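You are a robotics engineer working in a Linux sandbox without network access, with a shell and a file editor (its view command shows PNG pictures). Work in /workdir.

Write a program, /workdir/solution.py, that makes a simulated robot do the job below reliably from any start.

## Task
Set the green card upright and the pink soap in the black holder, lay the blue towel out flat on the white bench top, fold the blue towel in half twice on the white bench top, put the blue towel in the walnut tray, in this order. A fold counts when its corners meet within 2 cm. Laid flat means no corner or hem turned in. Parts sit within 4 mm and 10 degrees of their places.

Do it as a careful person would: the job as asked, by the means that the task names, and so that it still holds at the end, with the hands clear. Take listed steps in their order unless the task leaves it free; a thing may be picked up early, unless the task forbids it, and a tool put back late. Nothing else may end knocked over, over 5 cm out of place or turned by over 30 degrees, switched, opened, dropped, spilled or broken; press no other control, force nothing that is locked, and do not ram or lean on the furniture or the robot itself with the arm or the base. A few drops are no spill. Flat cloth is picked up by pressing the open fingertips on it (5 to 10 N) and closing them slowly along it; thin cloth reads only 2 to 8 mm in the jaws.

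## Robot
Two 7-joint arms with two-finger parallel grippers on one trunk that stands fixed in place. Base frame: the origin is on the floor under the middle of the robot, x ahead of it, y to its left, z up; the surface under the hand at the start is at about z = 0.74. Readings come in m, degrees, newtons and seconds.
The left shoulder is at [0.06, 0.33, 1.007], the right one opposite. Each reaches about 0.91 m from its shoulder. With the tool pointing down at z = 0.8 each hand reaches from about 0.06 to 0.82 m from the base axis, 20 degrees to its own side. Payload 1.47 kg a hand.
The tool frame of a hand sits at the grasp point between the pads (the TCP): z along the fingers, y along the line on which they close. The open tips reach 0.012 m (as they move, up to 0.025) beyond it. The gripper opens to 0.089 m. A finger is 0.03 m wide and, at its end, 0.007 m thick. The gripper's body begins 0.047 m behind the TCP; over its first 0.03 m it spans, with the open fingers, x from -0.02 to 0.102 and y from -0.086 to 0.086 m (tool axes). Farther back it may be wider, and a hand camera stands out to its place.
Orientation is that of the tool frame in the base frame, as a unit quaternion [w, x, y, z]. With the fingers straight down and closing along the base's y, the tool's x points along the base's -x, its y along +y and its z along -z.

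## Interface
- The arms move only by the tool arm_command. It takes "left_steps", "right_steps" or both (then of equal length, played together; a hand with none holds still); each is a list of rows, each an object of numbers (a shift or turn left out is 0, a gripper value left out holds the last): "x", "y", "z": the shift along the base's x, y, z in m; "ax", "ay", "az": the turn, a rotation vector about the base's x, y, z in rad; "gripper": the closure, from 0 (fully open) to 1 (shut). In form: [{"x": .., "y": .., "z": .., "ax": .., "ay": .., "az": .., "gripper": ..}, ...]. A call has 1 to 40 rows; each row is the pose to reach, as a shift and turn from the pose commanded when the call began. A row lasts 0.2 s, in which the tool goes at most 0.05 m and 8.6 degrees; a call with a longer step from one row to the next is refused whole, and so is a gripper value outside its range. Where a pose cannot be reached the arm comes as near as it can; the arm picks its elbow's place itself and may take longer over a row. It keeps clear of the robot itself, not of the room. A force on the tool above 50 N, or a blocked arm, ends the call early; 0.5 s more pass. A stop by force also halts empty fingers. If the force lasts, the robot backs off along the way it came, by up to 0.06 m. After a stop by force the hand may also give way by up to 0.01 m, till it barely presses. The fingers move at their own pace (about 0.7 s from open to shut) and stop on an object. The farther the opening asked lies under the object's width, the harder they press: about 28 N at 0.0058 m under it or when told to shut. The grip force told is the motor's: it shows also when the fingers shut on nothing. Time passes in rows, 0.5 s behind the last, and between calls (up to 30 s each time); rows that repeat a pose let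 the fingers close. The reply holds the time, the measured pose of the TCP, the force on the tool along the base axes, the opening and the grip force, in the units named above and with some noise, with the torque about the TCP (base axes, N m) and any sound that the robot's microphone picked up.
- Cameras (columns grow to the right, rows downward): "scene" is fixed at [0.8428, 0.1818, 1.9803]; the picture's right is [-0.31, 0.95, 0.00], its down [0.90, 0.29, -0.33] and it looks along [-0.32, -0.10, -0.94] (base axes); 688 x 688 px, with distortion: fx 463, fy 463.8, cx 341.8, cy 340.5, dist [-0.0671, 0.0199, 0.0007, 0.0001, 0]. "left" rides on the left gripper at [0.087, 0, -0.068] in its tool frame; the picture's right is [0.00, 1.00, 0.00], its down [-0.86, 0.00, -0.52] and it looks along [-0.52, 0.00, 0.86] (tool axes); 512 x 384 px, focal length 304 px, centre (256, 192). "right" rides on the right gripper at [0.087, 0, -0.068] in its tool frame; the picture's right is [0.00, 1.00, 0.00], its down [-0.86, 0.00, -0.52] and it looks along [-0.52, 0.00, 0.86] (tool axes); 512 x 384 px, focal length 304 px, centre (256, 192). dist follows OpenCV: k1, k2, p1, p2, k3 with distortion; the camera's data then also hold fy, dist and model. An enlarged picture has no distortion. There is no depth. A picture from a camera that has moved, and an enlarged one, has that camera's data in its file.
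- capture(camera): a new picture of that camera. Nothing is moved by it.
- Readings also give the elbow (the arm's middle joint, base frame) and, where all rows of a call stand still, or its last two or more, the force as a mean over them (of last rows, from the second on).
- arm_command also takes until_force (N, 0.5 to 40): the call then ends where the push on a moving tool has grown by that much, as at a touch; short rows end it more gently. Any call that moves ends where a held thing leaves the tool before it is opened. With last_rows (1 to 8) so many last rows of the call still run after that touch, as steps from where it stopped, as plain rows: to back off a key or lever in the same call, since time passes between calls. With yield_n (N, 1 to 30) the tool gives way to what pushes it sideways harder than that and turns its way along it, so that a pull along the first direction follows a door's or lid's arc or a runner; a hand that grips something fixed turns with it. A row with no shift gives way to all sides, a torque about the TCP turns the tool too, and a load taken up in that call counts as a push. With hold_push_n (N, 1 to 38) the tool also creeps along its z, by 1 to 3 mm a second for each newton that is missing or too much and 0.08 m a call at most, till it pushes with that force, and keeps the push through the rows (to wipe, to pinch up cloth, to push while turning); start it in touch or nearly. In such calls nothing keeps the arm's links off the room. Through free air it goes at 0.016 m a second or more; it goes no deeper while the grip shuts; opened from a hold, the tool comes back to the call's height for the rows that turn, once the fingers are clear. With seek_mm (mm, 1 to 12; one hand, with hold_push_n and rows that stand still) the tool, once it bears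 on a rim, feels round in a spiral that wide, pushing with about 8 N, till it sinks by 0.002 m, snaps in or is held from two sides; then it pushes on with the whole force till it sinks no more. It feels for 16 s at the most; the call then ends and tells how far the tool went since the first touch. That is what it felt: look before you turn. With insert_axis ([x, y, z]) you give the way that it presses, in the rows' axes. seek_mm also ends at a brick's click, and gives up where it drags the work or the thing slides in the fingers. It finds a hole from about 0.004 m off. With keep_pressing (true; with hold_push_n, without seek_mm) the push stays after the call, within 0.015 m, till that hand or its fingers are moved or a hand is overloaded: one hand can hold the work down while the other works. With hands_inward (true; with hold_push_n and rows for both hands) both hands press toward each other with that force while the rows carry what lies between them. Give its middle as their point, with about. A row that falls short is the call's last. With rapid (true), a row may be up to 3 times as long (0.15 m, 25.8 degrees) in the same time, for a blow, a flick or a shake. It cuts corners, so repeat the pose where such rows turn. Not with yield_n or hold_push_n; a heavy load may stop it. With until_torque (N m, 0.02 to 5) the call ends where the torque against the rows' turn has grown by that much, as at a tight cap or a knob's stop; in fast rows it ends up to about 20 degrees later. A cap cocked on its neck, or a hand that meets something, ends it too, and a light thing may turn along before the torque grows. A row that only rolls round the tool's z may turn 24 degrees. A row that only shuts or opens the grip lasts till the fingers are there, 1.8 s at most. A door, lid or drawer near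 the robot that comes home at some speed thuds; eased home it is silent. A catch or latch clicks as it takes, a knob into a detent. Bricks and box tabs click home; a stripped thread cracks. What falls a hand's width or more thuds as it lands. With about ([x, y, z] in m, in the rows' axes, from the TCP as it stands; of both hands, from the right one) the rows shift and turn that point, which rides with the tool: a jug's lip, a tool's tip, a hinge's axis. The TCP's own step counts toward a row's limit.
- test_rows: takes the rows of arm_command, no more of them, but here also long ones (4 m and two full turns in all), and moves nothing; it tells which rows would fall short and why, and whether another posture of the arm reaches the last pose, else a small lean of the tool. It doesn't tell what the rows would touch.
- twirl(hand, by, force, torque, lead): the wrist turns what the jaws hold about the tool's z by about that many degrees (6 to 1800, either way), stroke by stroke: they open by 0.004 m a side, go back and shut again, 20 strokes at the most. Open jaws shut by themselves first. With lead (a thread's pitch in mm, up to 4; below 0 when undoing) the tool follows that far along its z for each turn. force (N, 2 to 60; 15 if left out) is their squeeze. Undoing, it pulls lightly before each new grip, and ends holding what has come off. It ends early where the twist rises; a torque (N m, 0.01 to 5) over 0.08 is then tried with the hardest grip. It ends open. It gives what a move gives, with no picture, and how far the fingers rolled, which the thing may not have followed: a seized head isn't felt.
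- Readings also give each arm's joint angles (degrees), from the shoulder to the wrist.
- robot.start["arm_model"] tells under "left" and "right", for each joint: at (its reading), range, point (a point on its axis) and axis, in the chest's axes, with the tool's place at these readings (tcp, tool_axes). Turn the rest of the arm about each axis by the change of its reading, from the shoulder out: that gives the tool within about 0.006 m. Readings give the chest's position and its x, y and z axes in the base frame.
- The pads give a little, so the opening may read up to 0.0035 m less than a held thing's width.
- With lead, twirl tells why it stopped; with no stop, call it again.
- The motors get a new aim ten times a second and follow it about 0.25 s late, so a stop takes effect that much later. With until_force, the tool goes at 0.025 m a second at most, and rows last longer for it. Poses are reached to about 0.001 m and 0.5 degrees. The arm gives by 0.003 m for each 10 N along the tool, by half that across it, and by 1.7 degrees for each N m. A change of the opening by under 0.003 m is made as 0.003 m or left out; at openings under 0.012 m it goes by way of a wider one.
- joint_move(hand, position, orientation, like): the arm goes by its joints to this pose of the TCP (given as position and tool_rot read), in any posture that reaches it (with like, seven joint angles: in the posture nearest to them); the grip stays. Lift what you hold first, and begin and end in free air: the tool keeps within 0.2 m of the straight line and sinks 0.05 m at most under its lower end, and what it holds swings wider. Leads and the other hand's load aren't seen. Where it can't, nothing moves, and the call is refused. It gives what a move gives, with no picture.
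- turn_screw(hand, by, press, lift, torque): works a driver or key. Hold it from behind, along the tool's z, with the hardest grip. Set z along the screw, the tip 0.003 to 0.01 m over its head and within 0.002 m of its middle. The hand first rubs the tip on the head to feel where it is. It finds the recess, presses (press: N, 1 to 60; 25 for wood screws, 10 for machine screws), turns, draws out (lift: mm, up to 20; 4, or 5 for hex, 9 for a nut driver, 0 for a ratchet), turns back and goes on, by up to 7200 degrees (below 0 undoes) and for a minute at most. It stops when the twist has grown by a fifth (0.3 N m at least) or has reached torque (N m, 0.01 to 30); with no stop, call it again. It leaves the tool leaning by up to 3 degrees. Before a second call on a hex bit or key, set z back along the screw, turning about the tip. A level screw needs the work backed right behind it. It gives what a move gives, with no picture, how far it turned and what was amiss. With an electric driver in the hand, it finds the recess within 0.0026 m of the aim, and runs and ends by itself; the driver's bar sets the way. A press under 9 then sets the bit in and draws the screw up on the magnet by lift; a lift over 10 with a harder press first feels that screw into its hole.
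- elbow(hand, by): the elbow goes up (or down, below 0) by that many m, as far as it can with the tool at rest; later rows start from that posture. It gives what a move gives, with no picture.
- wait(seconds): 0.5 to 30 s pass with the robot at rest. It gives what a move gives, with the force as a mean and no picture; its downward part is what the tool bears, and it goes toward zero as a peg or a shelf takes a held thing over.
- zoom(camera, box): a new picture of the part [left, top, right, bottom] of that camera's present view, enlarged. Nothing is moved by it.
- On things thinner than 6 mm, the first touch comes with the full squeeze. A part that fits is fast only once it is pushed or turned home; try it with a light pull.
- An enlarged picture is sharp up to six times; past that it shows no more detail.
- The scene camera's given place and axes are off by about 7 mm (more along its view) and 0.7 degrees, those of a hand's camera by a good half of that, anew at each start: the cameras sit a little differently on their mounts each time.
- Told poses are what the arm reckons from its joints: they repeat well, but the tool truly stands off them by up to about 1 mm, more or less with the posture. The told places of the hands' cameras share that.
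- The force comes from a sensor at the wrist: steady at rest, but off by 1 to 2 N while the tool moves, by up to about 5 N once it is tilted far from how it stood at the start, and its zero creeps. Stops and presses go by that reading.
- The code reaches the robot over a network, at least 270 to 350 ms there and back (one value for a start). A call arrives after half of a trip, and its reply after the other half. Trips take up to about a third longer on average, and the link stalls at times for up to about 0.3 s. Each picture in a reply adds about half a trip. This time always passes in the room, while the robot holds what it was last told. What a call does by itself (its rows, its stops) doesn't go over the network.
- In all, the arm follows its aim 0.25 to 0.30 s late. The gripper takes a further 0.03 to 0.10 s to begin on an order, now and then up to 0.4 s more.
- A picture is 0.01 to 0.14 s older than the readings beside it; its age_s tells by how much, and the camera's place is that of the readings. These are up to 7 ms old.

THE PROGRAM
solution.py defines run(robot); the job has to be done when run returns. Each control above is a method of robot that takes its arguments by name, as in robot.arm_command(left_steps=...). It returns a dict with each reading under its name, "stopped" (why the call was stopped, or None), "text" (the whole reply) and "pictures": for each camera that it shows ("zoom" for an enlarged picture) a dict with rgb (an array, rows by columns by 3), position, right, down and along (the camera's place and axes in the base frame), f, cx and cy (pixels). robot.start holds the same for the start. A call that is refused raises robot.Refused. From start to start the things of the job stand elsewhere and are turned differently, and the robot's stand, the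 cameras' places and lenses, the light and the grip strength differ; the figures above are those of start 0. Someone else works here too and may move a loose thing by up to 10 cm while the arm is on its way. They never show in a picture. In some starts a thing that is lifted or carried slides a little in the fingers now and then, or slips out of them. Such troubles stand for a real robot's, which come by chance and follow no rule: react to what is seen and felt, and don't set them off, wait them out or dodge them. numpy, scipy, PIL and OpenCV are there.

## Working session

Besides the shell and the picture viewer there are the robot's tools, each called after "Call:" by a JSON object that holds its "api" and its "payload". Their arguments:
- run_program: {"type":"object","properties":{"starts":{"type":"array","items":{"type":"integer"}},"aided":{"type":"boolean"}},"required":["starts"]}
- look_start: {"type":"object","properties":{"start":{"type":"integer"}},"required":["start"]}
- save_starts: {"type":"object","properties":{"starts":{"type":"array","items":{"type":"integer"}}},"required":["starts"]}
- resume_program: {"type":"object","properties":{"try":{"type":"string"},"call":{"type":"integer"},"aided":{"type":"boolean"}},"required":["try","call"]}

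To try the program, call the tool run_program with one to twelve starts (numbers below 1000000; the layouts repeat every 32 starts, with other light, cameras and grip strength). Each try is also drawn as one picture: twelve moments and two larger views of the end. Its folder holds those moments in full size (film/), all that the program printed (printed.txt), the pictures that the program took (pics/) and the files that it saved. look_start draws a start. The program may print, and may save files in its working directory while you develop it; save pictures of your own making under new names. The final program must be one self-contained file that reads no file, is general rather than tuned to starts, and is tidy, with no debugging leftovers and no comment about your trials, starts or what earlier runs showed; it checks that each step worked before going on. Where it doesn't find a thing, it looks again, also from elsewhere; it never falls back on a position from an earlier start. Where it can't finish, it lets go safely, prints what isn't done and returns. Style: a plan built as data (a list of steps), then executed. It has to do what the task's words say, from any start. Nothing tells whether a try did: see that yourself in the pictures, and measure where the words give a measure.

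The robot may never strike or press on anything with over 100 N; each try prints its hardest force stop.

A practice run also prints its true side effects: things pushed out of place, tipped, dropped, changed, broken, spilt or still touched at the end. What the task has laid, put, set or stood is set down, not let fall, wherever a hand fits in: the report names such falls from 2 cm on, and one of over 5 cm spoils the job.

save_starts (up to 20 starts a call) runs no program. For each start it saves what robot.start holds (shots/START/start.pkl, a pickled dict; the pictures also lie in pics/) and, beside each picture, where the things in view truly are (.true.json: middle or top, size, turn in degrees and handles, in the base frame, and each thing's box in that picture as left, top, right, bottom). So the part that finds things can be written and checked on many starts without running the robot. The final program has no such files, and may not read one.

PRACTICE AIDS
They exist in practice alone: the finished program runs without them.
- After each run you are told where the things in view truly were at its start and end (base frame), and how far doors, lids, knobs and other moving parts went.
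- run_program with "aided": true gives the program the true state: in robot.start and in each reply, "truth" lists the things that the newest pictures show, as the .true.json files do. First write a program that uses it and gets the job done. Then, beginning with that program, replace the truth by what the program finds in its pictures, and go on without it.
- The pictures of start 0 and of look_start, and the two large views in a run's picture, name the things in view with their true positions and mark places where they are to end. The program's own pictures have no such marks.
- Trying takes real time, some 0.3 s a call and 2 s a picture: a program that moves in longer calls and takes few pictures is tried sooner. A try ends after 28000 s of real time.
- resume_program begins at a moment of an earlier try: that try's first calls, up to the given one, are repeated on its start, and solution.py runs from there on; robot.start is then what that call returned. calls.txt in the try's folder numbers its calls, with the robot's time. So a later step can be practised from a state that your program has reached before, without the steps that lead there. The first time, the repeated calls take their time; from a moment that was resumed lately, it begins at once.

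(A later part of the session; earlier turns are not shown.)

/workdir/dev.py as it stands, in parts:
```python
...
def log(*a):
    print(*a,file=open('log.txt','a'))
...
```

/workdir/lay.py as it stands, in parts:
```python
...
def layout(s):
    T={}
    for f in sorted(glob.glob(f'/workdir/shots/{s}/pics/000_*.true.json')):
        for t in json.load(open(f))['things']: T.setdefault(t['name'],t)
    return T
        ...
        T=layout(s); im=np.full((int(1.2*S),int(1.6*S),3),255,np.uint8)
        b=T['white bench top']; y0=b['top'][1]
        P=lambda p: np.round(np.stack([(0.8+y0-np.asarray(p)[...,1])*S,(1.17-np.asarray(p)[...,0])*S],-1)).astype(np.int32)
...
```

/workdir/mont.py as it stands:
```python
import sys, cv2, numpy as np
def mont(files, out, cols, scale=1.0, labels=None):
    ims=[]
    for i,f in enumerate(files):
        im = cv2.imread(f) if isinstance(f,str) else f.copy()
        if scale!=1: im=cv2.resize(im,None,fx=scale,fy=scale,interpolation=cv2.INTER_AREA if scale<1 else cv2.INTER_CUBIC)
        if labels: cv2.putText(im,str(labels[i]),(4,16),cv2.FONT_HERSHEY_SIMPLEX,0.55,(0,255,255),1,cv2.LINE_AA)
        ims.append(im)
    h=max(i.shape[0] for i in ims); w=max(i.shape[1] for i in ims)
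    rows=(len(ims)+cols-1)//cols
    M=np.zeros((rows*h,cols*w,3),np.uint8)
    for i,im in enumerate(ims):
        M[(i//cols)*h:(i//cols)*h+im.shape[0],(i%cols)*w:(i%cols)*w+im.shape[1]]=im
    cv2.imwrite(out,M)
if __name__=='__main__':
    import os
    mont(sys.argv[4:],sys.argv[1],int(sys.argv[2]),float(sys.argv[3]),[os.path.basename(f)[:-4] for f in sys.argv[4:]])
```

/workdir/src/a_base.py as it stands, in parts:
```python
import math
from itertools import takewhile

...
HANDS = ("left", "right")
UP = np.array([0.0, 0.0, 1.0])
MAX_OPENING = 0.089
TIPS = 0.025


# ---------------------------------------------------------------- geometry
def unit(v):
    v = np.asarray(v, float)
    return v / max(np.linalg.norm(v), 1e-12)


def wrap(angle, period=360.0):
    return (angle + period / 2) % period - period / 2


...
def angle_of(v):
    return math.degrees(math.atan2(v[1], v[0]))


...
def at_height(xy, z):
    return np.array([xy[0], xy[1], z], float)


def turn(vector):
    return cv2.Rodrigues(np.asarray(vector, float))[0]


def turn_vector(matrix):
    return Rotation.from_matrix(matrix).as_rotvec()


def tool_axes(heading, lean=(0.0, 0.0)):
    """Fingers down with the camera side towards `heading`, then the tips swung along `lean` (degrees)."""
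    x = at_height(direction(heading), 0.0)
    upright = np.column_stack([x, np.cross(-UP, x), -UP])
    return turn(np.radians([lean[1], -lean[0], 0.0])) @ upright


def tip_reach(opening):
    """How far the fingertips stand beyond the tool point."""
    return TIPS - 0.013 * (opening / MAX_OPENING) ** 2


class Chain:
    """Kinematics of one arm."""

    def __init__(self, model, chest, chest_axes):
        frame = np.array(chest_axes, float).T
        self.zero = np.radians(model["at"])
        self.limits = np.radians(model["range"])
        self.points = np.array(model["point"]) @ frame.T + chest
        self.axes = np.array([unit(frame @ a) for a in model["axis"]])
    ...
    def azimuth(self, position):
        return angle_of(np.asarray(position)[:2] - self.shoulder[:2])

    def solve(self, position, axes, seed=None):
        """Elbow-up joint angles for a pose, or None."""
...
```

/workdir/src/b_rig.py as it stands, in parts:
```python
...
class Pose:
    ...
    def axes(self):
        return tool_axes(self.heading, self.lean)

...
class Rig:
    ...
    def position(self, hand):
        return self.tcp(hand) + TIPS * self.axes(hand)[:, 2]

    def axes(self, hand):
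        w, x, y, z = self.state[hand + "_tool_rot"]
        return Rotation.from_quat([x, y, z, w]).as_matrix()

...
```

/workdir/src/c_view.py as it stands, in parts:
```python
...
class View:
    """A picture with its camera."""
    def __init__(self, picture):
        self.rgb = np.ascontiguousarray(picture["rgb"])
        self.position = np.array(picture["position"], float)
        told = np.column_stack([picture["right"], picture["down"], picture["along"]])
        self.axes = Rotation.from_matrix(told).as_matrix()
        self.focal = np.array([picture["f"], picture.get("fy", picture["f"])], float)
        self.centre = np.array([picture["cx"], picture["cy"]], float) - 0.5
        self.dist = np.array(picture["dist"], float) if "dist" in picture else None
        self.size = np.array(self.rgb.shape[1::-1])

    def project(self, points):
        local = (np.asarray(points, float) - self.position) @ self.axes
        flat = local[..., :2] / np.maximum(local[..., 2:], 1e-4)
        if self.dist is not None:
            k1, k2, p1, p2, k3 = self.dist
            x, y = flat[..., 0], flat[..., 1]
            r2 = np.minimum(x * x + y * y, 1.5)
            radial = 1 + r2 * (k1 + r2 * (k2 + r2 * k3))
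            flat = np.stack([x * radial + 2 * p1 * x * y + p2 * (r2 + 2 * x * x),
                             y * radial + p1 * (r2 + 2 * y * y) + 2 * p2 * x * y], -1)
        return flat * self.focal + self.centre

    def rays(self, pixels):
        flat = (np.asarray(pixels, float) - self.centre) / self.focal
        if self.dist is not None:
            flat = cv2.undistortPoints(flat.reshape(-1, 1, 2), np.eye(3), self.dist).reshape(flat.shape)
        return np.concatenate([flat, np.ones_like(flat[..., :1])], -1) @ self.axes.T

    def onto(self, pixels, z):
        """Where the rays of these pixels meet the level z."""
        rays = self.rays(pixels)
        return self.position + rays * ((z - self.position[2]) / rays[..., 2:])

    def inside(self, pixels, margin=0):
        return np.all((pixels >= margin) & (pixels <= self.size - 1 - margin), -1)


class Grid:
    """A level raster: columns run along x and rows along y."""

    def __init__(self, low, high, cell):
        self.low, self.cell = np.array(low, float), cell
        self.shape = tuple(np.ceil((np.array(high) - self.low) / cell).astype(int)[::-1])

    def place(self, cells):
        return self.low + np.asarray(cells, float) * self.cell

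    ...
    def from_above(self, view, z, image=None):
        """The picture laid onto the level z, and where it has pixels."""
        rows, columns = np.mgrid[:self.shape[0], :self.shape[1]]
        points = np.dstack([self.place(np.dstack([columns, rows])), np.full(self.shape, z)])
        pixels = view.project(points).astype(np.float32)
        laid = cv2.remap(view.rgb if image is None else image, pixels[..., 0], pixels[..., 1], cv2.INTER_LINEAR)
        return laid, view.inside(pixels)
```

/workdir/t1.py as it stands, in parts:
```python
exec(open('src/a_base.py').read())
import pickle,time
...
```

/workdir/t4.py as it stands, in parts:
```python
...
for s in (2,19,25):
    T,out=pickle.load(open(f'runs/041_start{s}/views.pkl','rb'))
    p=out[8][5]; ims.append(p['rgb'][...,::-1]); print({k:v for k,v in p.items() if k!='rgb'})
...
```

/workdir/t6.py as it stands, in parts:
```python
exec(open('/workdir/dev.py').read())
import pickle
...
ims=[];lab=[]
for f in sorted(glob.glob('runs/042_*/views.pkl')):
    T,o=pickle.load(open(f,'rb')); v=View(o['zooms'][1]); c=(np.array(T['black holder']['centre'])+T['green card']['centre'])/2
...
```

View /workdir/v/a.png

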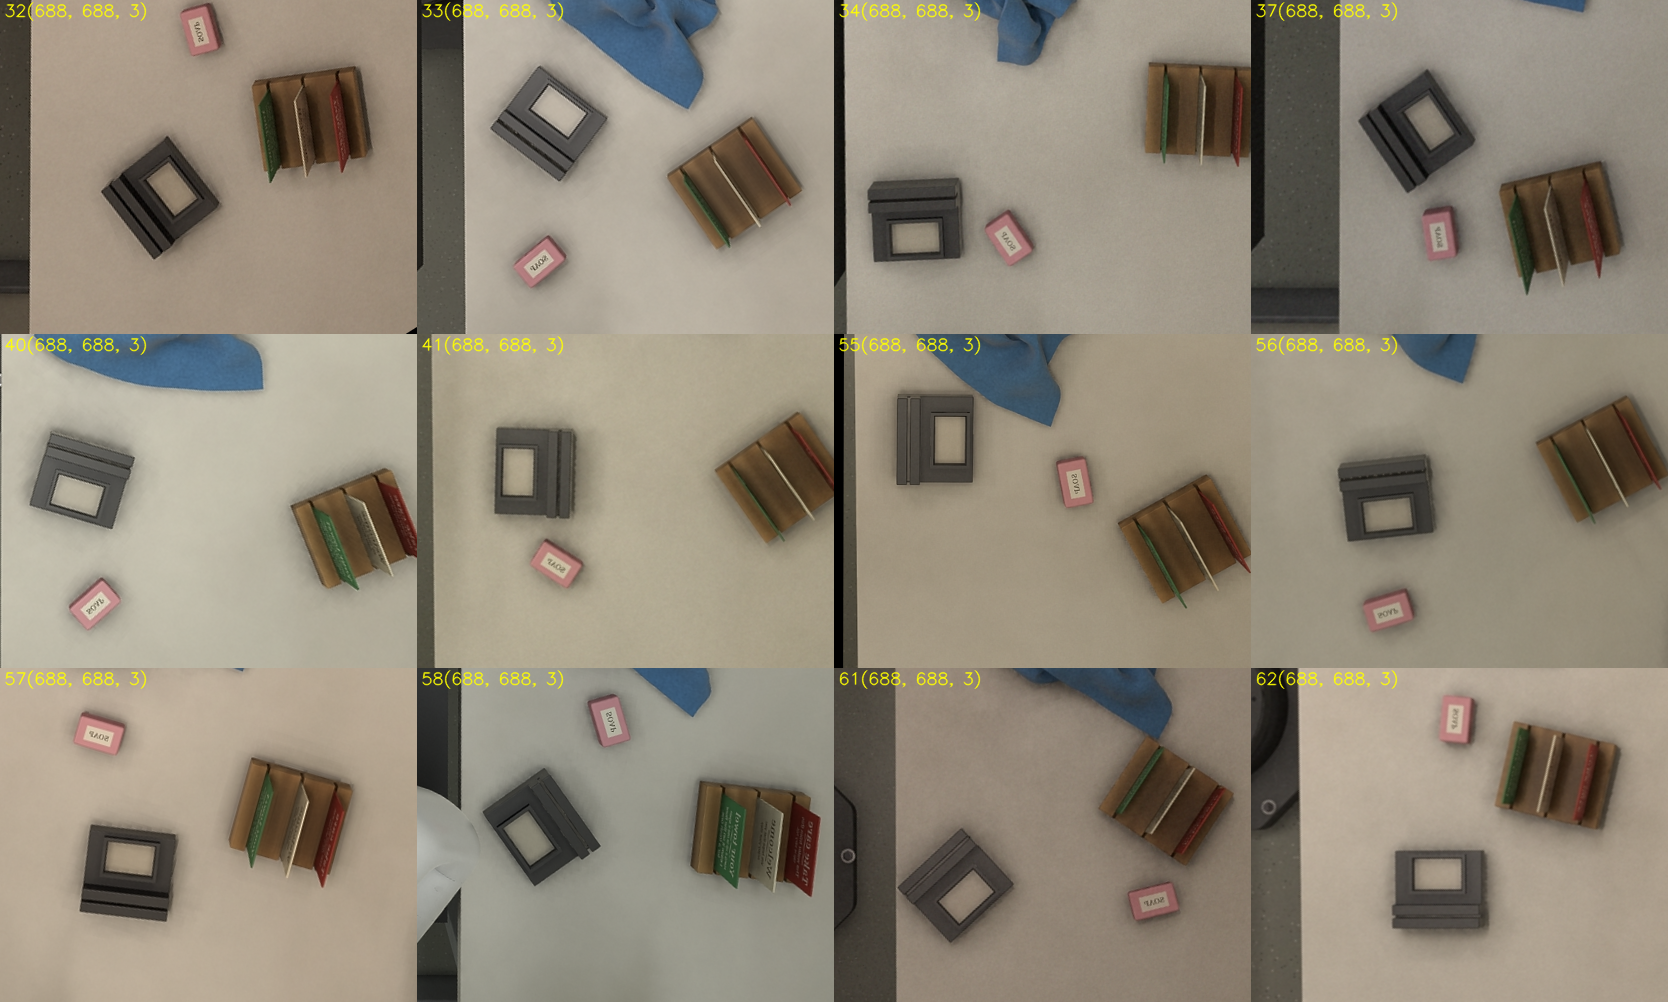

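```bash
cd /workdir && python3 - <<'E'
s=open('src/a_base.py').read()
s=s.replace("from itertools import takewhile","from functools import cached_property\nfrom itertools import product, takewhile")
s=s.replace("TIPS = 0.025\n","TIPS = 0.025\nTOP = 0.74\n")
s=s.replace('''class Chain:''','''def box_corners(box):
    return np.array(list(product(*np.transpose(box))))


class Frame:
    """A place with three axes."""

    def __init__(self, origin, axes):
        self.origin, self.axes = np.array(origin, float), np.array(axes, float)

    @classmethod
    def level(cls, origin, yaw):
        return cls(origin, turn(UP * math.radians(yaw)))

    @property
    def yaw(self):
        return angle_of(self.axes[:, 0])

    @property
    def tilt(self):
        return math.degrees(math.acos(min(1.0, abs(self.axes[2, 2]))))

    def outward(self, points):
        return np.asarray(points, float) @ self.axes.T + self.origin

    def inward(self, points):
        return (np.asarray(points, float) - self.origin) @ self.axes

    def inverse(self):
        return Frame(self.inward(np.zeros(3)), self.axes.T)

    def __matmul__(self, other):
        return Frame(self.outward(other.origin), self.axes @ other.axes)


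class Chain:''')
open('src/a_base.py','w').write(s)
s=open('src/c_view.py').read()
s=s.replace('''        self.size = np.array(self.rgb.shape[1::-1])
''','''        self.size = np.array(self.rgb.shape[1::-1])
        self.clear = np.ones(self.rgb.shape[:2], np.uint8)
        self.cast = np.ones(3)

    def hide(self, points):
        """Marks the part of the picture that a convex solid covers."""
        hull = cv2.convexHull(np.round(np.clip(self.project(points), -1e4, 1e4)).astype(np.int32))
        cv2.fillConvexPoly(self.clear, hull, 0)

    @cached_property
    def colour(self):
        """The picture smoothed and freed of its colour cast."""
        return (cv2.GaussianBlur(self.rgb.astype(np.float32), (0, 0), 0.8) + 4.0) / self.cast.astype(np.float32)

    @cached_property
    def red(self):
        return np.log(self.colour[..., 0] / self.colour[..., 1])

    @cached_property
    def blue(self):
        return np.log(self.colour[..., 2] / self.colour[..., 1])

    @cached_property
    def shade(self):
        """Brightness as a share of the brightness round about."""
        bright = self.colour.max(-1)
        step = max(1, round(0.006 * self.focal[0] * abs(self.axes[2, 2]) / (self.position[2] - TOP)))
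        coarse = cv2.resize(bright, tuple((self.size // step).tolist()), interpolation=cv2.INTER_AREA)
        around = ndimage.gaussian_filter(ndimage.grey_closing(coarse, 25, mode="nearest"), 3, mode="nearest")
        return bright / cv2.resize(around, tuple(self.size.tolist()))

    def read(self, image, points):
        pixels = self.project(points)
        return ndimage.map_coordinates(image, [pixels[..., 1], pixels[..., 0]], output=np.float32, order=1)
''')
open('src/c_view.py','w').write(s)
E
cat > src/d_shape.py <<'E'


# ---------------------------------------------------------------- rigid things

def pinkness(view):
    return np.clip(np.minimum(view.red / 0.4, (view.blue + 0.12) / 0.12), 0.0, 1.0) * (view.red < 0.95)


def greenness(view):
    return np.clip(np.minimum(-view.red, -view.blue) / 0.36, 0.0, 1.0)


def darkness(view):
    return np.clip((1.0 - view.shade) / 0.62, 0.0, 1.0)


def blackness(view):
    return darkness(view) * (np.abs(view.red) < 0.2) * (view.blue > -0.17)


def brownness(view):
    return np.clip((view.red - view.blue) / 0.5, 0.0, 1.0)


def ray_hits(eye, points, box):
    spans = (box[:, None] - eye) / (points - eye + 1e-12)
    return spans.min(0).max(1) < spans.max(0).min(1)


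class Shape:
    """A rigid thing as a set of boxes, with the colour that finds it and the contrast that marks its outline."""

    LEVEL = (0.05, 0.05, 1e-5, 1e-5, 1e-5, 1.0)

    def __init__(self, name, boxes, colour, contrast=None, rounding=0.0, period=180):
        self.name, self.colour, self.contrast = name, colour, contrast or colour
        self.rounding, self.period = rounding, period
        self.boxes = np.array(boxes, float)
        self.bounds = np.array([self.boxes[:, 0].min(0), self.boxes[:, 1].max(0)])
        self.size = self.bounds[1] - self.bounds[0]
        self.edges = [self.box_edges(box + [[rounding], [-rounding]]) for box in self.boxes]

    def box_edges(self, box):
        """Points along a box's edges, each with the normals of the two faces that meet there."""
        rows = []
        for axis, i, j in product(range(3), (0, 1), (0, 1)):
            first, second = (axis + 1) % 3, (axis + 2) % 3
            count = max(3, int(40 * (box[1, axis] - box[0, axis]) / self.size.max()))
            for along in np.linspace(box[0, axis], box[1, axis], count + 2)[1:-1]:
                row = np.zeros((3, 3))
                row[0, [axis, first, second]] = along, box[i, first], box[j, second]
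                row[1, first], row[2, second] = 2 * i - 1, 2 * j - 1
                rows.append(row)
        return np.array(rows).transpose(1, 0, 2)

    def outline(self, view, frame):
        """Points of the outline as the camera sees it, and their outward normals, in the thing's own axes."""
        eye = frame.inward(view.position)
        found = []
        for index, (points, first, second) in enumerate(self.edges):
            a, b = np.sum((points - eye) * first, 1), np.sum((points - eye) * second, 1)
            normals = first * np.abs(b)[:, None] + second * np.abs(a)[:, None]
            normals /= np.linalg.norm(normals, axis=1, keepdims=True) + 1e-12
            points = points + self.rounding * normals
            keep = a * b < 0
            for other in np.delete(self.boxes, index, 0):
                keep &= ~ray_hits(eye, points + 0.0005 * normals, other)
            found.append(np.hstack([points, normals])[keep])
        return np.hsplit(np.vstack(found), 2)

    def fit(self, view, frame, image, freedom=LEVEL, reaches=(0.016, 0.012, 0.008, 0.004, 0.003, 0.002, 0.002)):
        """Draws the outline onto the picture's edges. Returns the frame and the share of the outline that lies on them."""
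        pixel = np.linalg.norm(frame.origin - view.position) / view.focal[0]
        moved, share = np.zeros(6), 0.0
        for reach in reaches:
            points, normals = self.outline(view, frame)
            count = max(4, int(2 * reach / pixel))
            offsets = np.arange(-count - 2, count + 3) * pixel / 2
            lines = frame.outward(points[:, None] + offsets[:, None] * normals[:, None])
            profile, seen = view.read(image, lines), view.read(view.clear, lines) > 0.99
            fall = (profile[:, :-4] - profile[:, 4:]) * (seen[:, :-4] & seen[:, 4:])
            offsets, rows = offsets[2:-2], np.arange(len(points))
            best = offsets[np.argmax(fall * (1 - 0.4 * np.abs(offsets) / offsets[-1]), 1)]
            peak = np.maximum(fall, 0) ** 2 * (np.abs(offsets - best[:, None]) < 1.6 * pixel) + 1e-12
            gaps = peak @ offsets / peak.sum(1)
            strength = np.clip((fall[rows, np.searchsorted(offsets, best)] - 0.06) / 0.12, 0.0, 1.0)
            if strength.sum() < 8:
                return frame, 0.0
            slopes = np.hstack([normals, np.cross(points, normals)])
            step, stiffness = np.zeros(6), (0.001 / np.array(freedom)) ** 2
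            for scale in (reach, reach / 3, max(reach / 6, pixel)):
                weights = strength / (1 + ((gaps - slopes @ step) / scale) ** 2)
                step = np.linalg.solve(slopes.T * weights @ slopes + np.diag(stiffness),
                                       slopes.T @ (weights * gaps) - stiffness * moved)
            frame, moved = frame @ Frame(step[:3], turn(step[3:])), moved + step
            on_edge = strength * (np.abs(gaps - slopes @ step) < max(0.001, 1.2 * pixel))
            share = on_edge.sum() / max(seen[:, count + 2].sum(), 0.35 * len(points))
        return frame, share

    def cover(self, view, frame, image):
        """The mean of an image over the thing's place in it."""
        points = np.vstack([np.random.default_rng(0).uniform(*box, (150, 3)) for box in self.boxes])
        points = frame.outward(points)
        seen = view.read(view.clear, points) > 0.99
        return view.read(image, points)[seen].sum() / max(seen.sum(), 0.3 * len(points))

    def blobs(self, view, image, z, within):
        """Middles and directions of the picture's patches that have about this thing's colour and size."""
        count, labels = cv2.connectedComponents(cv2.dilate(((image > 0.5) * view.clear).astype(np.uint8), None))
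        for label, part in enumerate(ndimage.find_objects(labels), 1):
            pixels = np.argwhere(labels[part] == label)[:, ::-1] + [part[1].start, part[0].start]
            if len(pixels) < 30 or view.rays(pixels)[:, 2].max() > -0.1:
                continue
            places = view.onto(pixels, z + self.bounds[:, 2].mean())[:, :2]
            middle, sides, angle = cv2.minAreaRect(places[within(places)].astype(np.float32)) if within(places).any() else ((0, 0), (0, 0), 0)
            if 0.5 < max(sides) / self.size.max() < 1.9:
                yield np.array(middle), angle + (90 if sides[1] > sides[0] else 0)

    def find(self, view, z, within):
        """The best match in the picture for the thing standing on the level z: its frame and how well it fits."""
        colour, contrast = self.colour(view), self.contrast(view)
        best = None, 0.0
        for middle, angle in self.blobs(view, colour, z, within):
            for yaw in np.arange(0, self.period, 90) + angle:
                frame, share = self.fit(view, Frame.level(at_height(middle, z), yaw), contrast)
                share *= min(1.0, self.cover(view, frame, colour) / 0.4) * self.marks(view, frame)
                if share > best[1]:
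                    best = frame, share
        return best

    def marks(self, view, frame):
        return 1.0


class Holder(Shape):
    """A plate with a slot between two bars, and a pale recess with a rim."""

    SLOT = np.array([0.0, 0.0322, 0.016])
    RECESS = np.array([0.0, -0.018, 0.0165])

    def marks(self, view, frame):
        """Near 1 where the recess, or the soap in it, shows in its place."""
        floor = self.RECESS + box_corners([(-0.02, -0.009, 0.003), (0.02, 0.009, 0.008)])
        points = frame.outward(floor)
        seen = view.read(view.clear, points) > 0.99
        return float(np.clip(0.4 + view.read(view.shade, points)[seen].sum() / max(seen.sum(), 1), 0.6, 1.1)) / 1.1


HOLDER = Holder("black holder", [[(-0.052, -0.046, 0.0), (0.052, 0.046, 0.016)],
                                 [(-0.052, 0.0184, 0.0), (0.052, 0.046, 0.03)],
                                 [(-0.033, -0.041, 0.016), (0.033, 0.005, 0.022)]], blackness, darkness, period=360)
CARD = Shape("green card", [[(-0.045, -0.001, 0.0), (0.045, 0.001, 0.07)]], greenness)
STANDING_CARD = Shape("green card", [[(-0.045, -0.001, 0.014), (0.045, 0.001, 0.07)]], greenness)
SOAP = Shape("pink soap", [[(-0.0275, -0.0175, 0.0), (0.0275, 0.0175, 0.019)]], pinkness, rounding=0.003)
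TRAY = Shape("walnut tray", [[(-0.155, -0.1125, 0.0), (0.155, 0.1125, 0.024)]], brownness, darkness)
E
cat > t7.py <<'E'
exec(open('/workdir/dev.py').read())
import pickle
from mont import *
def cast(v,b):
    g=Grid(np.array(b[:2])-[.33,.68],np.array(b[:2])+[.33,.68],0.005); im,ok=g.from_above(v,TOP); c=np.median(im[ok],0)+4.; return c/c[1]
for f in sorted(glob.glob('runs/042_*/views.pkl')):
    T,o=pickle.load(open(f,'rb')); b=T['white bench top']['top']; cs=cast(View(o['scene']),b)
    within=lambda p:(np.abs(p[:,0]-b[0])<0.335)&(np.abs(p[:,1]-b[1])<0.69)
    line=f[14:16]
    for sh,z,k in ((HOLDER,TOP,1),(STANDING_CARD,0.748,1),(SOAP,TOP,1),(TRAY,TOP,0)):
        v=View(o['zooms'][k]); v.cast=cs; t0=time.time()
        fr,q=sh.find(v,z,within); t=T.get(sh.name)
        if fr is None or t is None: line+=' | none'; continue
        line+=f" | {((fr.origin-t['centre'])[:2]*1000).round(0)} {wrap(fr.yaw-t['yaw']-(90 if sh is TRAY else 0),sh.period):.1f} q{q:.2f} t{time.time()-t0:.1f}"
    print(line)
E
python3 t7.py
```

```text
32 | [ 14. -10.] 0.3 q0.90 t0.4 | [12. -9.] 1.9 q0.95 t0.0 | [13. -7.] 0.7 q1.00 t0.0 | [20. -1.] 0.4 q0.94 t0.1
33 | [ 3. -5.] -0.8 q1.00 t0.6 | [ 3. -5.] -0.0 q0.96 t0.0 | [ 4. -6.] -0.2 q1.00 t0.0 | [-1. -8.] -0.4 q0.88 t0.1
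34 | [-1. -3.] -0.4 q0.94 t0.5 | [-4. -3.] -0.1 q0.96 t0.0 | [-3. -3.] -0.6 q1.00 t0.0 | [-6. -3.] -0.5 q0.65 t0.1
37 | [16. 12.] 0.3 q0.97 t0.5 | [15. 12.] 0.8 q0.97 t0.0 | [14. 13.] 0.4 q1.00 t0.0 | [18. 14.] -0.4 q0.94 t0.0
40 | [-6. 12.] 0.5 q0.92 t0.4 | [-9. 12.] -0.6 q0.98 t0.0 | [-7.  9.] 0.5 q1.00 t0.0 | [-7. 13.] 0.1 q0.58 t0.1
41 | [ 26. -19.] -0.5 q0.78 t0.6 | none | [ 23. -22.] -0.4 q1.00 t0.0 | none
55 | [ 3. -3.] -0.5 q0.98 t0.2 | [ 1. -8.] -0.9 q0.98 t0.0 | [ 2. -5.] -0.9 q1.00 t0.0 | none
56 | [ 25. -17.] 0.1 q0.89 t0.4 | [ 21. -19.] -1.0 q0.88 t0.0 | [ 25. -18.] 0.2 q1.00 t0.0 | none
57 | [-19.   3.] -0.3 q0.91 t0.4 | [-19.   4.] 0.0 q0.96 t0.0 | [-18.   4.] 0.5 q1.00 t0.0 | [-15.   7.] 0.3 q0.88 t0.0
58 | [ 2. -9.] -0.2 q1.00 t0.4 | [ 2. -9.] -0.1 q1.00 t0.0 | [ 2. -9.] 0.6 q1.00 t0.0 | [  4. -10.] -0.1 q0.93 t0.1
61 | [ 4. -2.] 0.1 q1.00 t0.4 | [ 5. -3.] -0.1 q0.94 t0.0 | [ 4. -3.] -0.1 q1.00 t0.0 | none
62 | [28. -7.] -0.3 q0.91 t0.4 | [24. -8.] -0.2 q0.69 t0.0 | [24. -8.] -0.5 q1.00 t0.0 | none
```

```bash
cd /workdir && cat > t8.py <<'E'
exec(open('/workdir/dev.py').read())
import pickle
from mont import *
def cast(v,b):
    g=Grid(np.array(b[:2])-[.33,.68],np.array(b[:2])+[.33,.68],0.005); im,ok=g.from_above(v,TOP); c=np.median(im[ok],0)+4.; return c/c[1]
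for f in sorted(glob.glob('runs/042_*/views.pkl')):
    T,o=pickle.load(open(f,'rb')); b=T['white bench top']['top']; cs=cast(View(o['scene']),b)
    v=View(o['zooms'][0]); v.cast=cs; P=np.array(T['walnut tray']['centre'])+np.random.uniform(-.08,.08,(500,3))*[1,1,0]
    line=f"{f[14:16]} tray {np.median(v.read(v.red,P)):.2f} {np.median(v.read(v.blue,P)):.2f} {np.median(v.read(v.shade,P)):.2f}"
    P=np.array(T['blue towel']['centre'])+np.random.uniform(-.05,.05,(500,3))*[1,1,0]; v=View(o['scene']); v.cast=cs
    line+=f" towel {np.median(v.read(v.red,P)):.2f} {np.median(v.read(v.blue,P)):.2f}"
    v=View(o['zooms'][1]); v.cast=cs
    for n in ('green card','pink soap','black holder'):
        u=v.project(np.array(T[n]['centre'])).astype(int); sl=(slice(max(u[1]-45,0),u[1]+45),slice(max(u[0]-45,0),u[0]+45)); r,bl,sh=v.red[sl].ravel(),v.blue[sl].ravel(),v.shade[sl].ravel()
        i={'g':np.argsort(np.maximum(r,bl))[:80],'p':np.argsort(-np.minimum(r,bl+.3))[:400],'b':np.argsort(sh)[300:2000]}[n[0]]
        line+=f" | {n[:1]} {np.median(r[i]):.2f} {np.median(bl[i]):.2f} {np.median(sh[i]):.2f}"
    print(line)
E
python3 t8.py
```

```text
32 tray 0.20 -0.09 0.88 towel -0.35 0.33 | g -0.33 -0.48 0.39 | p 0.30 0.09 0.96 | b -0.00 0.03 0.29
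33 tray 0.22 -0.12 0.90 towel -0.35 0.33 | g -0.27 -0.34 0.38 | p 0.29 0.10 0.97 | b -0.02 0.06 0.48
34 tray 0.20 -0.09 0.91 towel -0.38 0.34 | g -0.33 -0.31 0.54 | p 0.31 0.09 0.83 | b -0.01 0.04 0.33
37 tray 0.20 -0.08 0.90 towel -0.37 0.34 | g -0.33 -0.42 0.35 | p 0.32 0.11 0.92 | b -0.01 0.06 0.33
40 tray 0.20 -0.10 0.86 towel -0.37 0.34 | g -0.38 -0.37 0.52 | p 0.28 0.10 0.99 | b -0.02 0.05 0.46Traceback (most recent call last):
  File "/workdir/t8.py", line 8, in <module>
    v=View(o['zooms'][0]); v.cast=cs; P=np.array(T['walnut tray']['centre'])+np.random.uniform(-.08,.08,(500,3))*[1,1,0]
                                                 ~^^^^^^^^^^^^^^^
KeyError: 'walnut tray'
```

```bash
cd /workdir && python3 - <<'E'
s=open('src/d_shape.py').read()
s=s.replace("np.minimum(view.red / 0.4, (view.blue + 0.12) / 0.12), 0.0, 1.0) * (view.red < 0.95)","np.minimum(view.red / 0.3, (view.blue + 0.07) / 0.12), 0.0, 1.0) * (view.red < 0.7)")
s=s.replace("np.minimum(-view.red, -view.blue) / 0.36","np.minimum(0.05 - view.red, -view.blue) / 0.28")
s=s.replace("(view.red - view.blue) / 0.5, 0.0, 1.0)","(view.red - view.blue) / 0.28, 0.0, 1.0)")
s=s.replace("(np.abs(view.red) < 0.2) * (view.blue > -0.17)","(np.abs(view.red) < 0.14) * (view.blue > -0.12)")
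s=s.replace("brownness, darkness)","brownness)")
open('src/d_shape.py','w').write(s)
s=open('t7.py').read()
s=s.replace("b=T['white bench top']['top'];","b=T['white bench top']['top']; T['walnut tray']=dict(centre=T['tray']['top'],yaw=T['tray']['yaw']);")
open('t7.py','w').write(s)
E
python3 t7.py
cat > t9.py <<'E'
exec(open('/workdir/dev.py').read())
import pickle
from mont import *
# bundle adjust the camera from the holder views, then derive fingertip features
def mk(o,k,cam,cs):
    v=View(o[k]); v.cast=cs; v.position=v.position+v.axes@cam[:3]; v.axes=v.axes@turn(cam[3:]); return v
for s in (2,19,25):
    T,out=pickle.load(open(f'runs/041_start{s}/views.pkl','rb'))
    c=np.median(out[7][5]['rgb'].reshape(-1,3),0)+4.; cs=c/c[1]
    cam=np.zeros(6)
    imgs=[darkness(mk(o,6,cam,cs)) for o in out[:4]]
    t=T['black holder']; F0=Frame.level([*t['centre'][:2],TOP],t['yaw'])
    def poses(cam):
        R=[]
        for o,im in zip(out[:4],imgs):
            v=mk(o,6,cam,cs); fr,q=HOLDER.fit(v,F0,im,freedom=(.05,.05,.05,1e-5,1e-5,1)); R.append([*fr.origin,fr.yaw,q])
        return np.array(R)
    for it in range(3):
        R=poses(cam); E=[]
        for o,r in zip(out[:4],R):
            e=np.r_[r[:2]-R[:,:2].mean(0),r[2]-TOP]; E.append(e@View(o[6]).axes)
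        cam[:3]-=np.mean(E,0)
    R=poses(cam); print(s,'cam',cam[:3]*1000,'truth',t['centre'],t['yaw']); print(R)
    for o in out[4:9]:
        v=mk(o,6,cam,cs); sh=STANDING_CARD if o[0][0]=='g' else SOAP; t=T[o[0]]
        fr,q=sh.find(v,0.748 if sh is STANDING_CARD else TOP,lambda p:np.ones(len(p),bool))
        f2,q2=sh.fit(v,fr,sh.contrast(v),freedom=(.05,.05,.05,1e-5,1e-5,1))
        print('  ',o[0],((fr.origin-t['centre'])[:2]*1000).round(1),round(wrap(fr.yaw-t['yaw'],180),1),round(q,2),'free z',f2.origin[2].round(4))
    mx=np.max([o[5]['rgb'].max(-1) for o in out],0).astype(np.float32); mx=cv2.resize(mx,None,fx=4,fy=4,interpolation=cv2.INTER_LINEAR)
    v=mk(out[0],5,cam,cs); tool=Frame(out[0][2],out[0][3])
    for side in (0,1):
        sub=mx[800:1200,side*1024:side*1024+1024]; m=sub<(np.percentile(sub,2)+np.median(sub))/2
        r0=np.argmax(m.sum(1)>24); px=np.array([np.argwhere(m[r0+2:r0+8])[:,1].mean()+side*1024,r0+800-0.5]); px=(px+.5)/4-.5
        ray=v.rays(px)@tool.axes; eye=tool.inward(v.position); print('   tip',px,'at z=.012:',(eye+ray*(0.012-eye[2])/ray[2])*1000)
E
python3 t9.py
```

```text
32 | [ 14. -10.] 0.3 q0.90 t0.3 | [11. -8.] 1.4 q0.98 t0.0 | [14. -8.] 0.8 q1.00 t0.0 | [14. -3.] 0.4 q0.72 t0.0
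33 | [ 3. -5.] -0.8 q1.00 t0.5 | [ 3. -5.] -0.3 q0.98 t0.0 | [ 4. -6.] -0.2 q1.00 t0.0 | [-1. -8.] -0.4 q0.80 t0.0
34 | [-1. -3.] -0.4 q0.94 t0.4 | [-4. -4.] -0.0 q0.99 t0.0 | [-3. -3.] -0.6 q1.00 t0.0 | [-8. -3.] -0.7 q0.72 t0.0
37 | [16. 12.] 0.3 q0.97 t0.3 | [15. 12.] 0.4 q0.98 t0.0 | [14. 12.] 0.3 q1.00 t0.0 | [15. 13.] -0.3 q0.88 t0.0
40 | [-6. 12.] 0.5 q0.92 t0.2 | [-9. 12.] -0.1 q1.00 t0.0 | [-7.  9.] 0.5 q1.00 t0.0 | [-7. 12.] 0.2 q0.47 t0.0
41 | [ 26. -19.] -0.5 q0.78 t0.4 | [ 22. -17.] 0.7 q0.93 t0.0 | [ 23. -22.] -0.5 q1.00 t0.0 | [ 18. -19.] -0.3 q0.65 t0.0
55 | [ 3. -3.] -0.5 q0.98 t0.1 | [ 1. -9.] -0.7 q1.00 t0.0 | [ 2. -5.] -0.9 q1.00 t0.0 | [-3. -1.] -0.3 q0.46 t0.0
56 | [ 25. -17.] 0.1 q0.89 t0.4 | [ 22. -17.] -1.2 q0.94 t0.0 | [ 25. -18.] 0.2 q1.00 t0.0 | [ 19. -17.] -1.0 q0.92 t0.0
57 | [-19.   3.] -0.3 q0.91 t0.4 | [-19.   4.] 0.4 q1.00 t0.0 | [-18.   4.] 0.5 q1.00 t0.0 | [-15.   7.] 0.1 q0.81 t0.0
58 | [ 2. -9.] -0.2 q1.00 t0.3 | [ 2. -9.] 0.3 q1.00 t0.0 | [ 2. -9.] 0.6 q1.00 t0.0 | [  5. -10.] -0.1 q0.92 t0.0
61 | [ 4. -2.] 0.1 q1.00 t0.3 | [ 4. -2.] -0.5 q0.97 t0.0 | [ 4. -3.] -0.1 q1.00 t0.0 | [ 3. -4.] -0.1 q0.65 t0.0
62 | [28. -7.] -0.3 q0.91 t0.3 | [24. -8.] -0.1 q0.95 t0.0 | [24. -8.] 0.6 q1.00 t0.0 | [ 18. -15.] -0.5 q0.90 t0.0
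2 cam [-1.1111  1.4148 -9.7024] truth [0.267, 0.375, 0.755] 178.0
[[  0.2677   0.3758   0.7405 178.1867   0.9769]
 [  0.2682   0.3757   0.7404 178.3143   0.769 ]
 [  0.2678   0.3755   0.7396 178.0951   0.7789]
 [  0.2679   0.3757   0.7394 178.103    0.9411]]
   green card [ 0.8 -3.5] 0.4 0.98 free z 0.7538
   green card [0.4 0.5] 0.2 1.0 free z 0.7473
   green card [0.5 4.1] 0.3 0.98 free z 0.7536
   pink soap [0.5 1.1] 0.2 1.0 free z 0.7415
   pink soap [0.1 1. ] 0.2 1.0 free z 0.7413
   tip [126.1633 245.75  ] at z=.012: [ 11.7449 -51.3787  12.    ]
   tip [390.1073 245.5   ] at z=.012: [12.2249 49.913  12.    ]
19 cam [-2.6093 -1.179   1.731 ] truth [0.349, 0.172, 0.755] 97.0
[[ 0.3488  0.1716  0.7405 97.1691  0.9202]
 [ 0.3491  0.1715  0.7399 97.3249  0.8496]
 [ 0.349   0.1715  0.7398 97.2806  0.7586]
 [ 0.349   0.1713  0.7398 97.2524  0.754 ]]
   green card [ 1.4 -3.7] 0.3 0.98 free z 0.7524
   green card [ 0.4 -0.2] 0.5 1.0 free z 0.7476
   green card [-1.3  2.7] 0.3 0.98 free z 0.7534
   pink soap [-0.2  0.1] -0.5 1.0 free z 0.7417
   pink soap [-0.3  0.2] -0.4 1.0 free z 0.7412
   tip [116.2258 255.5   ] at z=.012: [ 13.8728 -50.9028  12.    ]
   tip [410.1477 255.25  ] at z=.012: [14.3876 50.0507 12.    ]
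25 cam [0.6201 1.8507 3.7549] truth [0.454, 0.364, 0.755] 7.0
[[0.4548 0.3643 0.7395 6.3247 0.9276]
 [0.4547 0.3644 0.7402 6.2294 0.9424]
 [0.4551 0.3642 0.74   6.3285 0.7608]
 [0.4545 0.364  0.7402 6.3599 0.662 ]]
   green card [ 1.8 -3.1] 0.1 0.98 free z 0.754
   green card [0.1 0.1] 0.1 0.98 free z 0.7483
   green card [-0.6  3.9] -0.2 0.98 free z 0.7538
   pink soap [ 0.8 -0.2] -0.3 1.0 free z 0.7415
   pink soap [0.3 0.3] -0.3 1.0 free z 0.7422
   tip [103.0378 253.    ] at z=.012: [ 11.2588 -51.0475  12.    ]
   tip [401.3761 254.    ] at z=.012: [11.015  50.4029 12.    ]
```

```bash
cd /workdir && cat > src/b_rig.py <<'E'


# ---------------------------------------------------------------- the robot

class Trouble(Exception):
    """A step did not go as planned."""


class Pose:
    """A hand's place: where its shut fingertips are, the heading of its camera side, the fingers' lean, the opening."""

    def __init__(self, position, heading, lean=(0.0, 0.0), opening=None):
        self.position = np.array(position, float)
        self.heading = float(heading)
        self.lean = np.array(lean, float)
        self.opening = opening

    @classmethod
    def of(cls, tool):
        fingers = tool.axes[:, 2]
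        lean = unit(fingers[:2]) * math.degrees(math.atan2(np.linalg.norm(fingers[:2]), -fingers[2]))
        upright = turn(np.radians([-lean[1], lean[0], 0.0])) @ tool.axes
        return cls(tool.origin + TIPS * fingers, angle_of(upright[:, 0]), lean)

    @cached_property
    def axes(self):
        return tool_axes(self.heading, self.lean)

    @property
    def tcp(self):
        return self.position - TIPS * self.axes[:, 2]

    @property
    def tool(self):
        return Frame(self.tcp, self.axes)

    def but(self, shift=(0.0, 0.0, 0.0), z=None, **changes):
        fields = dict(position=self.position, heading=self.heading, lean=self.lean, opening=None)
        fields.update(changes)
        pose = Pose(**fields)
        pose.position += shift
        if z is not None:
            pose.position[2] = z
        return pose

    def clearance(self, points, opening):
        """The least distance from the hand, with its camera, to these points."""
        if not len(points):
            return 1.0
        local, half = self.tool.inward(points), opening / 2
        local[:, 1] = np.abs(local[:, 1])
        parts = np.array([[(-0.016, 0.0, -0.03), (0.016, half + 0.012, tip_reach(opening))],
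                          [(-0.02, 0.0, -0.2), (0.02, half + 0.042, -0.022)],
                          [(-0.04, 0.0, -0.2), (0.105, 0.045, -0.047)]])
        outside = np.maximum(parts[:, :1] - local, local - parts[:, 1:])
        return float((np.linalg.norm(np.maximum(outside, 0), axis=2) + np.minimum(outside.max(2), 0)).min())


class Rig:
    """The robot's calls, with its newest readings."""

    def __init__(self, robot):
        self.robot = robot
        self.state = dict(robot.start)
        chest = np.array(self.state["chest position"], float)
        self.chain = {h: Chain(robot.start["arm_model"][h], chest, self.state["chest axes"]) for h in HANDS}

    def call(self, control, **arguments):
        reply = getattr(self.robot, control)(**arguments)
        self.state.update(reply)
        return reply

    def tool(self, hand):
        w, x, y, z = self.state[hand + "_tool_rot"]
        return Frame(self.state[hand + "_position"], Rotation.from_quat([x, y, z, w]).as_matrix())

    def pose(self, hand):
        return Pose.of(self.tool(hand))

    def position(self, hand):
        return self.pose(hand).position

    def opening(self, hand):
        return self.state[hand + "_opening"]

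    def force(self, hand):
        return np.array(self.state[hand + "_ft_force"], float)

    def joints(self, hand):
        return np.array(self.state[hand + "_joint angles"], float)

    def roll(self, hand, pose):
        """The wrist's turn away from its middle."""
        return wrap(pose.heading - self.chain[hand].azimuth(pose.position))

    def lean(self, hand, position):
        """The least lean of the fingers, away from the shoulder, with which the arm reaches a point."""
        offset = np.asarray(position) - self.chain[hand].shoulder
        return unit(offset[:2]) * float(least_lean(np.linalg.norm(offset[:2]), offset[2]))

    def leaning(self, hand, pose):
        """The pose with its lean raised, where the arm would not reach it otherwise."""
        needed = self.lean(hand, pose.position)
        missing = max(0.0, np.linalg.norm(needed) - pose.lean @ unit(needed))
        return pose.but(lean=pose.lean + missing * unit(needed), opening=pose.opening)

    def between(self, hand, a, b, share):
        """The pose part way from a to b, with the wrist turning the way that its range allows."""
        chain = self.chain[hand]
        sweep = wrap(chain.azimuth(b.position) - chain.azimuth(a.position)) + self.roll(hand, b) - self.roll(hand, a)
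        return Pose(a.position + share * (b.position - a.position), a.heading + share * sweep,
                    a.lean + share * (b.lean - a.lean), b.opening)

    def sample(self, paths, speed):
        """Poses one row apart along the hands' paths."""
        last = {h: self.pose(h) for h in paths}
        rows = {h: [] for h in paths}
        for leg in range(max(len(p) for p in paths.values())):
            goals = {h: p[min(leg, len(p) - 1)] for h, p in paths.items()}
            count = 1
            for h, goal in goals.items():
                half = self.between(h, last[h], goal, 0.5)
                spin = 2 * math.hypot(half.heading - last[h].heading, np.linalg.norm(half.lean - last[h].lean))
                shift = np.linalg.norm(goal.position - last[h].position) + TIPS * math.radians(spin) * 0.5
                count = max(count, math.ceil(shift / min(0.2 * speed, 0.045)), math.ceil(spin / 7.5))
            for h, goal in goals.items():
                rows[h] += [self.between(h, last[h], goal, (i + 1) / count) for i in range(count)]
            last = goals
        return rows

    @staticmethod
    def row(pose, tool):
        values = np.r_[pose.tcp - tool.origin, turn_vector(pose.axes @ tool.axes.T)]
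        row = dict(zip(("x", "y", "z", "ax", "ay", "az"), values.tolist()))
        if pose.opening is not None:
            row["gripper"] = float(np.clip(1.0 - pose.opening / MAX_OPENING, 0.0, 1.0))
        return row

    def miss(self, hand, pose):
        """How far the hand is from a pose, in rows."""
        tool = self.tool(hand)
        spin = np.degrees(np.linalg.norm(turn_vector(pose.axes @ tool.axes.T)))
        return max(np.linalg.norm(pose.tcp - tool.origin) / 0.05, spin / 8.6)

    def play(self, rows, **options):
        """Sends poses as rows, in as few calls as may be. Returns why the arms stopped, or None."""
        rows = {h: list(poses) for h, poses in rows.items()}
        while all(rows.values()):
            gap = max(self.miss(h, poses[0]) for h, poses in rows.items())
            if gap > 1.8:
                return "an arm fell short"
            steps = {}
            for h, poses in rows.items():
                if gap > 0.98:
                    poses.insert(0, self.between(h, self.pose(h), poses[0], 0.5))
                tool = self.tool(h)
                near = takewhile(lambda p: np.linalg.norm(turn_vector(p.axes @ tool.axes.T)) < 2.8, poses[:40])
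                steps[h] = [self.row(pose, tool) for pose in near]
            count = min(len(s) for s in steps.values())
            reply = self.call("arm_command", **{h + "_steps": s[:count] for h, s in steps.items()}, **options)
            if reply["stopped"]:
                return reply["stopped"]
            rows = {h: poses[count:] for h, poses in rows.items()}
        return None

    def move(self, paths, speed=0.235, **options):
        return self.play(self.sample(paths, speed), **options)

    def go(self, paths, speed=0.235):
        """A move that has to arrive."""
        stopped = self.move(paths, speed)
        if stopped or any(self.miss(h, path[-1]) > 0.4 for h, path in paths.items()):
            raise Trouble(stopped or "an arm fell short")

    def route(self, hand, goal, height):
        """Up to a safe height, over, and down to the goal."""
        start = self.pose(hand)
        if np.linalg.norm((goal.position - start.position)[:2]) < 0.012 and abs(wrap(goal.heading - start.heading)) < 6:
            return [goal] * 3
        return [self.leaning(hand, start.but(z=max(height, start.position[2]))),
                self.leaning(hand, goal.but(z=max(height, goal.position[2]), opening=goal.opening)), goal]

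    def travel(self, goals, height=TOP + 0.13):
        self.go({h: self.route(h, goal, height) for h, goal in goals.items()})

    def grip(self, openings):
        self.play({h: [self.pose(h).but(opening=opening)] for h, opening in openings.items()})

    def unwind(self, hand, pose):
        """Goes to a pose by the joints, ending with the elbow up."""
        joints = self.chain[hand].solve(pose.tcp, pose.axes)
        x, y, z, w = Rotation.from_matrix(pose.axes).as_quat().tolist()
        try:
            self.call("joint_move", hand=hand, position=pose.tcp.tolist(), orientation=[w, x, y, z],
                      like=np.degrees(joints).tolist())
        except self.robot.Refused:
            self.move({hand: [pose]})
E
python3 - <<'E'
s=open('/workdir/src/a_base.py').read()
s=s.replace('''def box_corners(box):''','''def least_lean(distance, rise):
    """Degrees of outward lean needed for fingertips that far from a shoulder; 90 where they are out of reach."""
    leans = np.arange(0.0, 62.0)
    sin, cos = np.sin(np.radians(leans)), np.cos(np.radians(leans))
    wrist = np.hypot(np.asarray(distance)[..., None] - 0.272 * sin - 0.076 * cos,
                     np.asarray(rise)[..., None] + 0.272 * cos - 0.076 * sin)
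    return np.where(wrist < 0.625, leans, 90.0).min(-1)


def box_corners(box):''')
open('/workdir/src/a_base.py','w').write(s)
E
cat > t10.py <<'E'
exec(open('/workdir/dev.py').read())
for z in (0.745,0.765,0.796,0.85,0.95,1.15):
    print(z,[int(least_lean(r,z-1.007)) for r in (0.68,0.7,0.71,0.72,0.734,0.76,0.78,0.82,0.85,0.87,0.9)])
import pickle
st=pickle.load(open(f'shots/29/start.pkl','rb')); print(st['arm_model']['left']['range'])
from lay import layout
def find_bench(view):
    grid=Grid((-0.1,-1.5),(1.4,1.5),0.005)
    laid,seen=grid.from_above(view,TOP); light=laid.mean(-1).astype(np.float32)
    light/=np.percentile(light[seen],85); seen=ndimage.binary_erosion(seen,iterations=5)
    rise=[np.clip(4*ndimage.gaussian_filter(light,1.6,order=order),-0.2,0.2)*seen for order in ((0,1),(1,0))]
    depth,length=np.round(np.array([0.69,1.39])/grid.cell).astype(int)
    a=np.cumsum(rise[0],0); b=np.cumsum(rise[1],1)
    a=a[length:]-a[:-length]; b=b[:,depth:]-b[:,:-depth]
    score=a[:,:-depth]-0.3*a[:,depth:]+b[:-length]-b[length:]
    return grid.place(np.unravel_index(np.argmax(score),score.shape)[::-1])
for s in range(32):
    st=pickle.load(open(f'shots/{s}/start.pkl','rb')); b=layout(s)['white bench top']['top']
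    print(s,((find_bench(View(st['pictures']['scene']))+[.345,.695]-b[:2])*1000).round(),end=' ')
E
python3 t10.py
```

```text
0.745 [0, 0, 2, 5, 8, 13, 18, 29, 41, 90, 90]
0.765 [0, 0, 3, 5, 8, 13, 18, 29, 39, 51, 90]
0.796 [0, 1, 3, 5, 8, 14, 18, 29, 38, 47, 90]
0.85 [0, 2, 4, 6, 9, 15, 19, 29, 38, 45, 90]
0.95 [4, 8, 10, 11, 14, 19, 24, 33, 41, 47, 90]
1.15 [23, 26, 28, 29, 32, 37, 41, 49, 57, 90, 90]
[[-175.0, 175.0], [-116.0, 118.0], [-175.0, 175.0], [-3.0, 181.0], [-175.0, 175.0], [-95.0, 178.0], [-175.0, 175.0]]
0 [-24.  10.] 1 [ -4. -20.] 2 [-24.   0.] 3 [ -4. -10.] 4 [ -4. -15.] 5 [ 1. 15.] 6 [6. 5.] 7 [  1. -20.] 8 [-4. 15.] 9 [-24.  10.] 10 [-9. 15.] 11 [ -9. -20.] 12 [-14.   5.] 13 [-4. -0.] 14 [16. -5.] 15 [  1. -35.] 16 [ 1. -5.] 17 [ 6. 15.] 18 [-9. -5.] 19 [-14.  25.] 20 [  1. -10.] 21 [6. 5.] 22 [-14.  10.] 23 [-4. 10.] 24 [11. -0.] 25 [ 26. -95.] 26 [-4.  0.] 27 [-9. 15.] 28 [11. 15.] 29 [-14. -10.] 30 [  1. -10.] 31 [11.  5.] 
```

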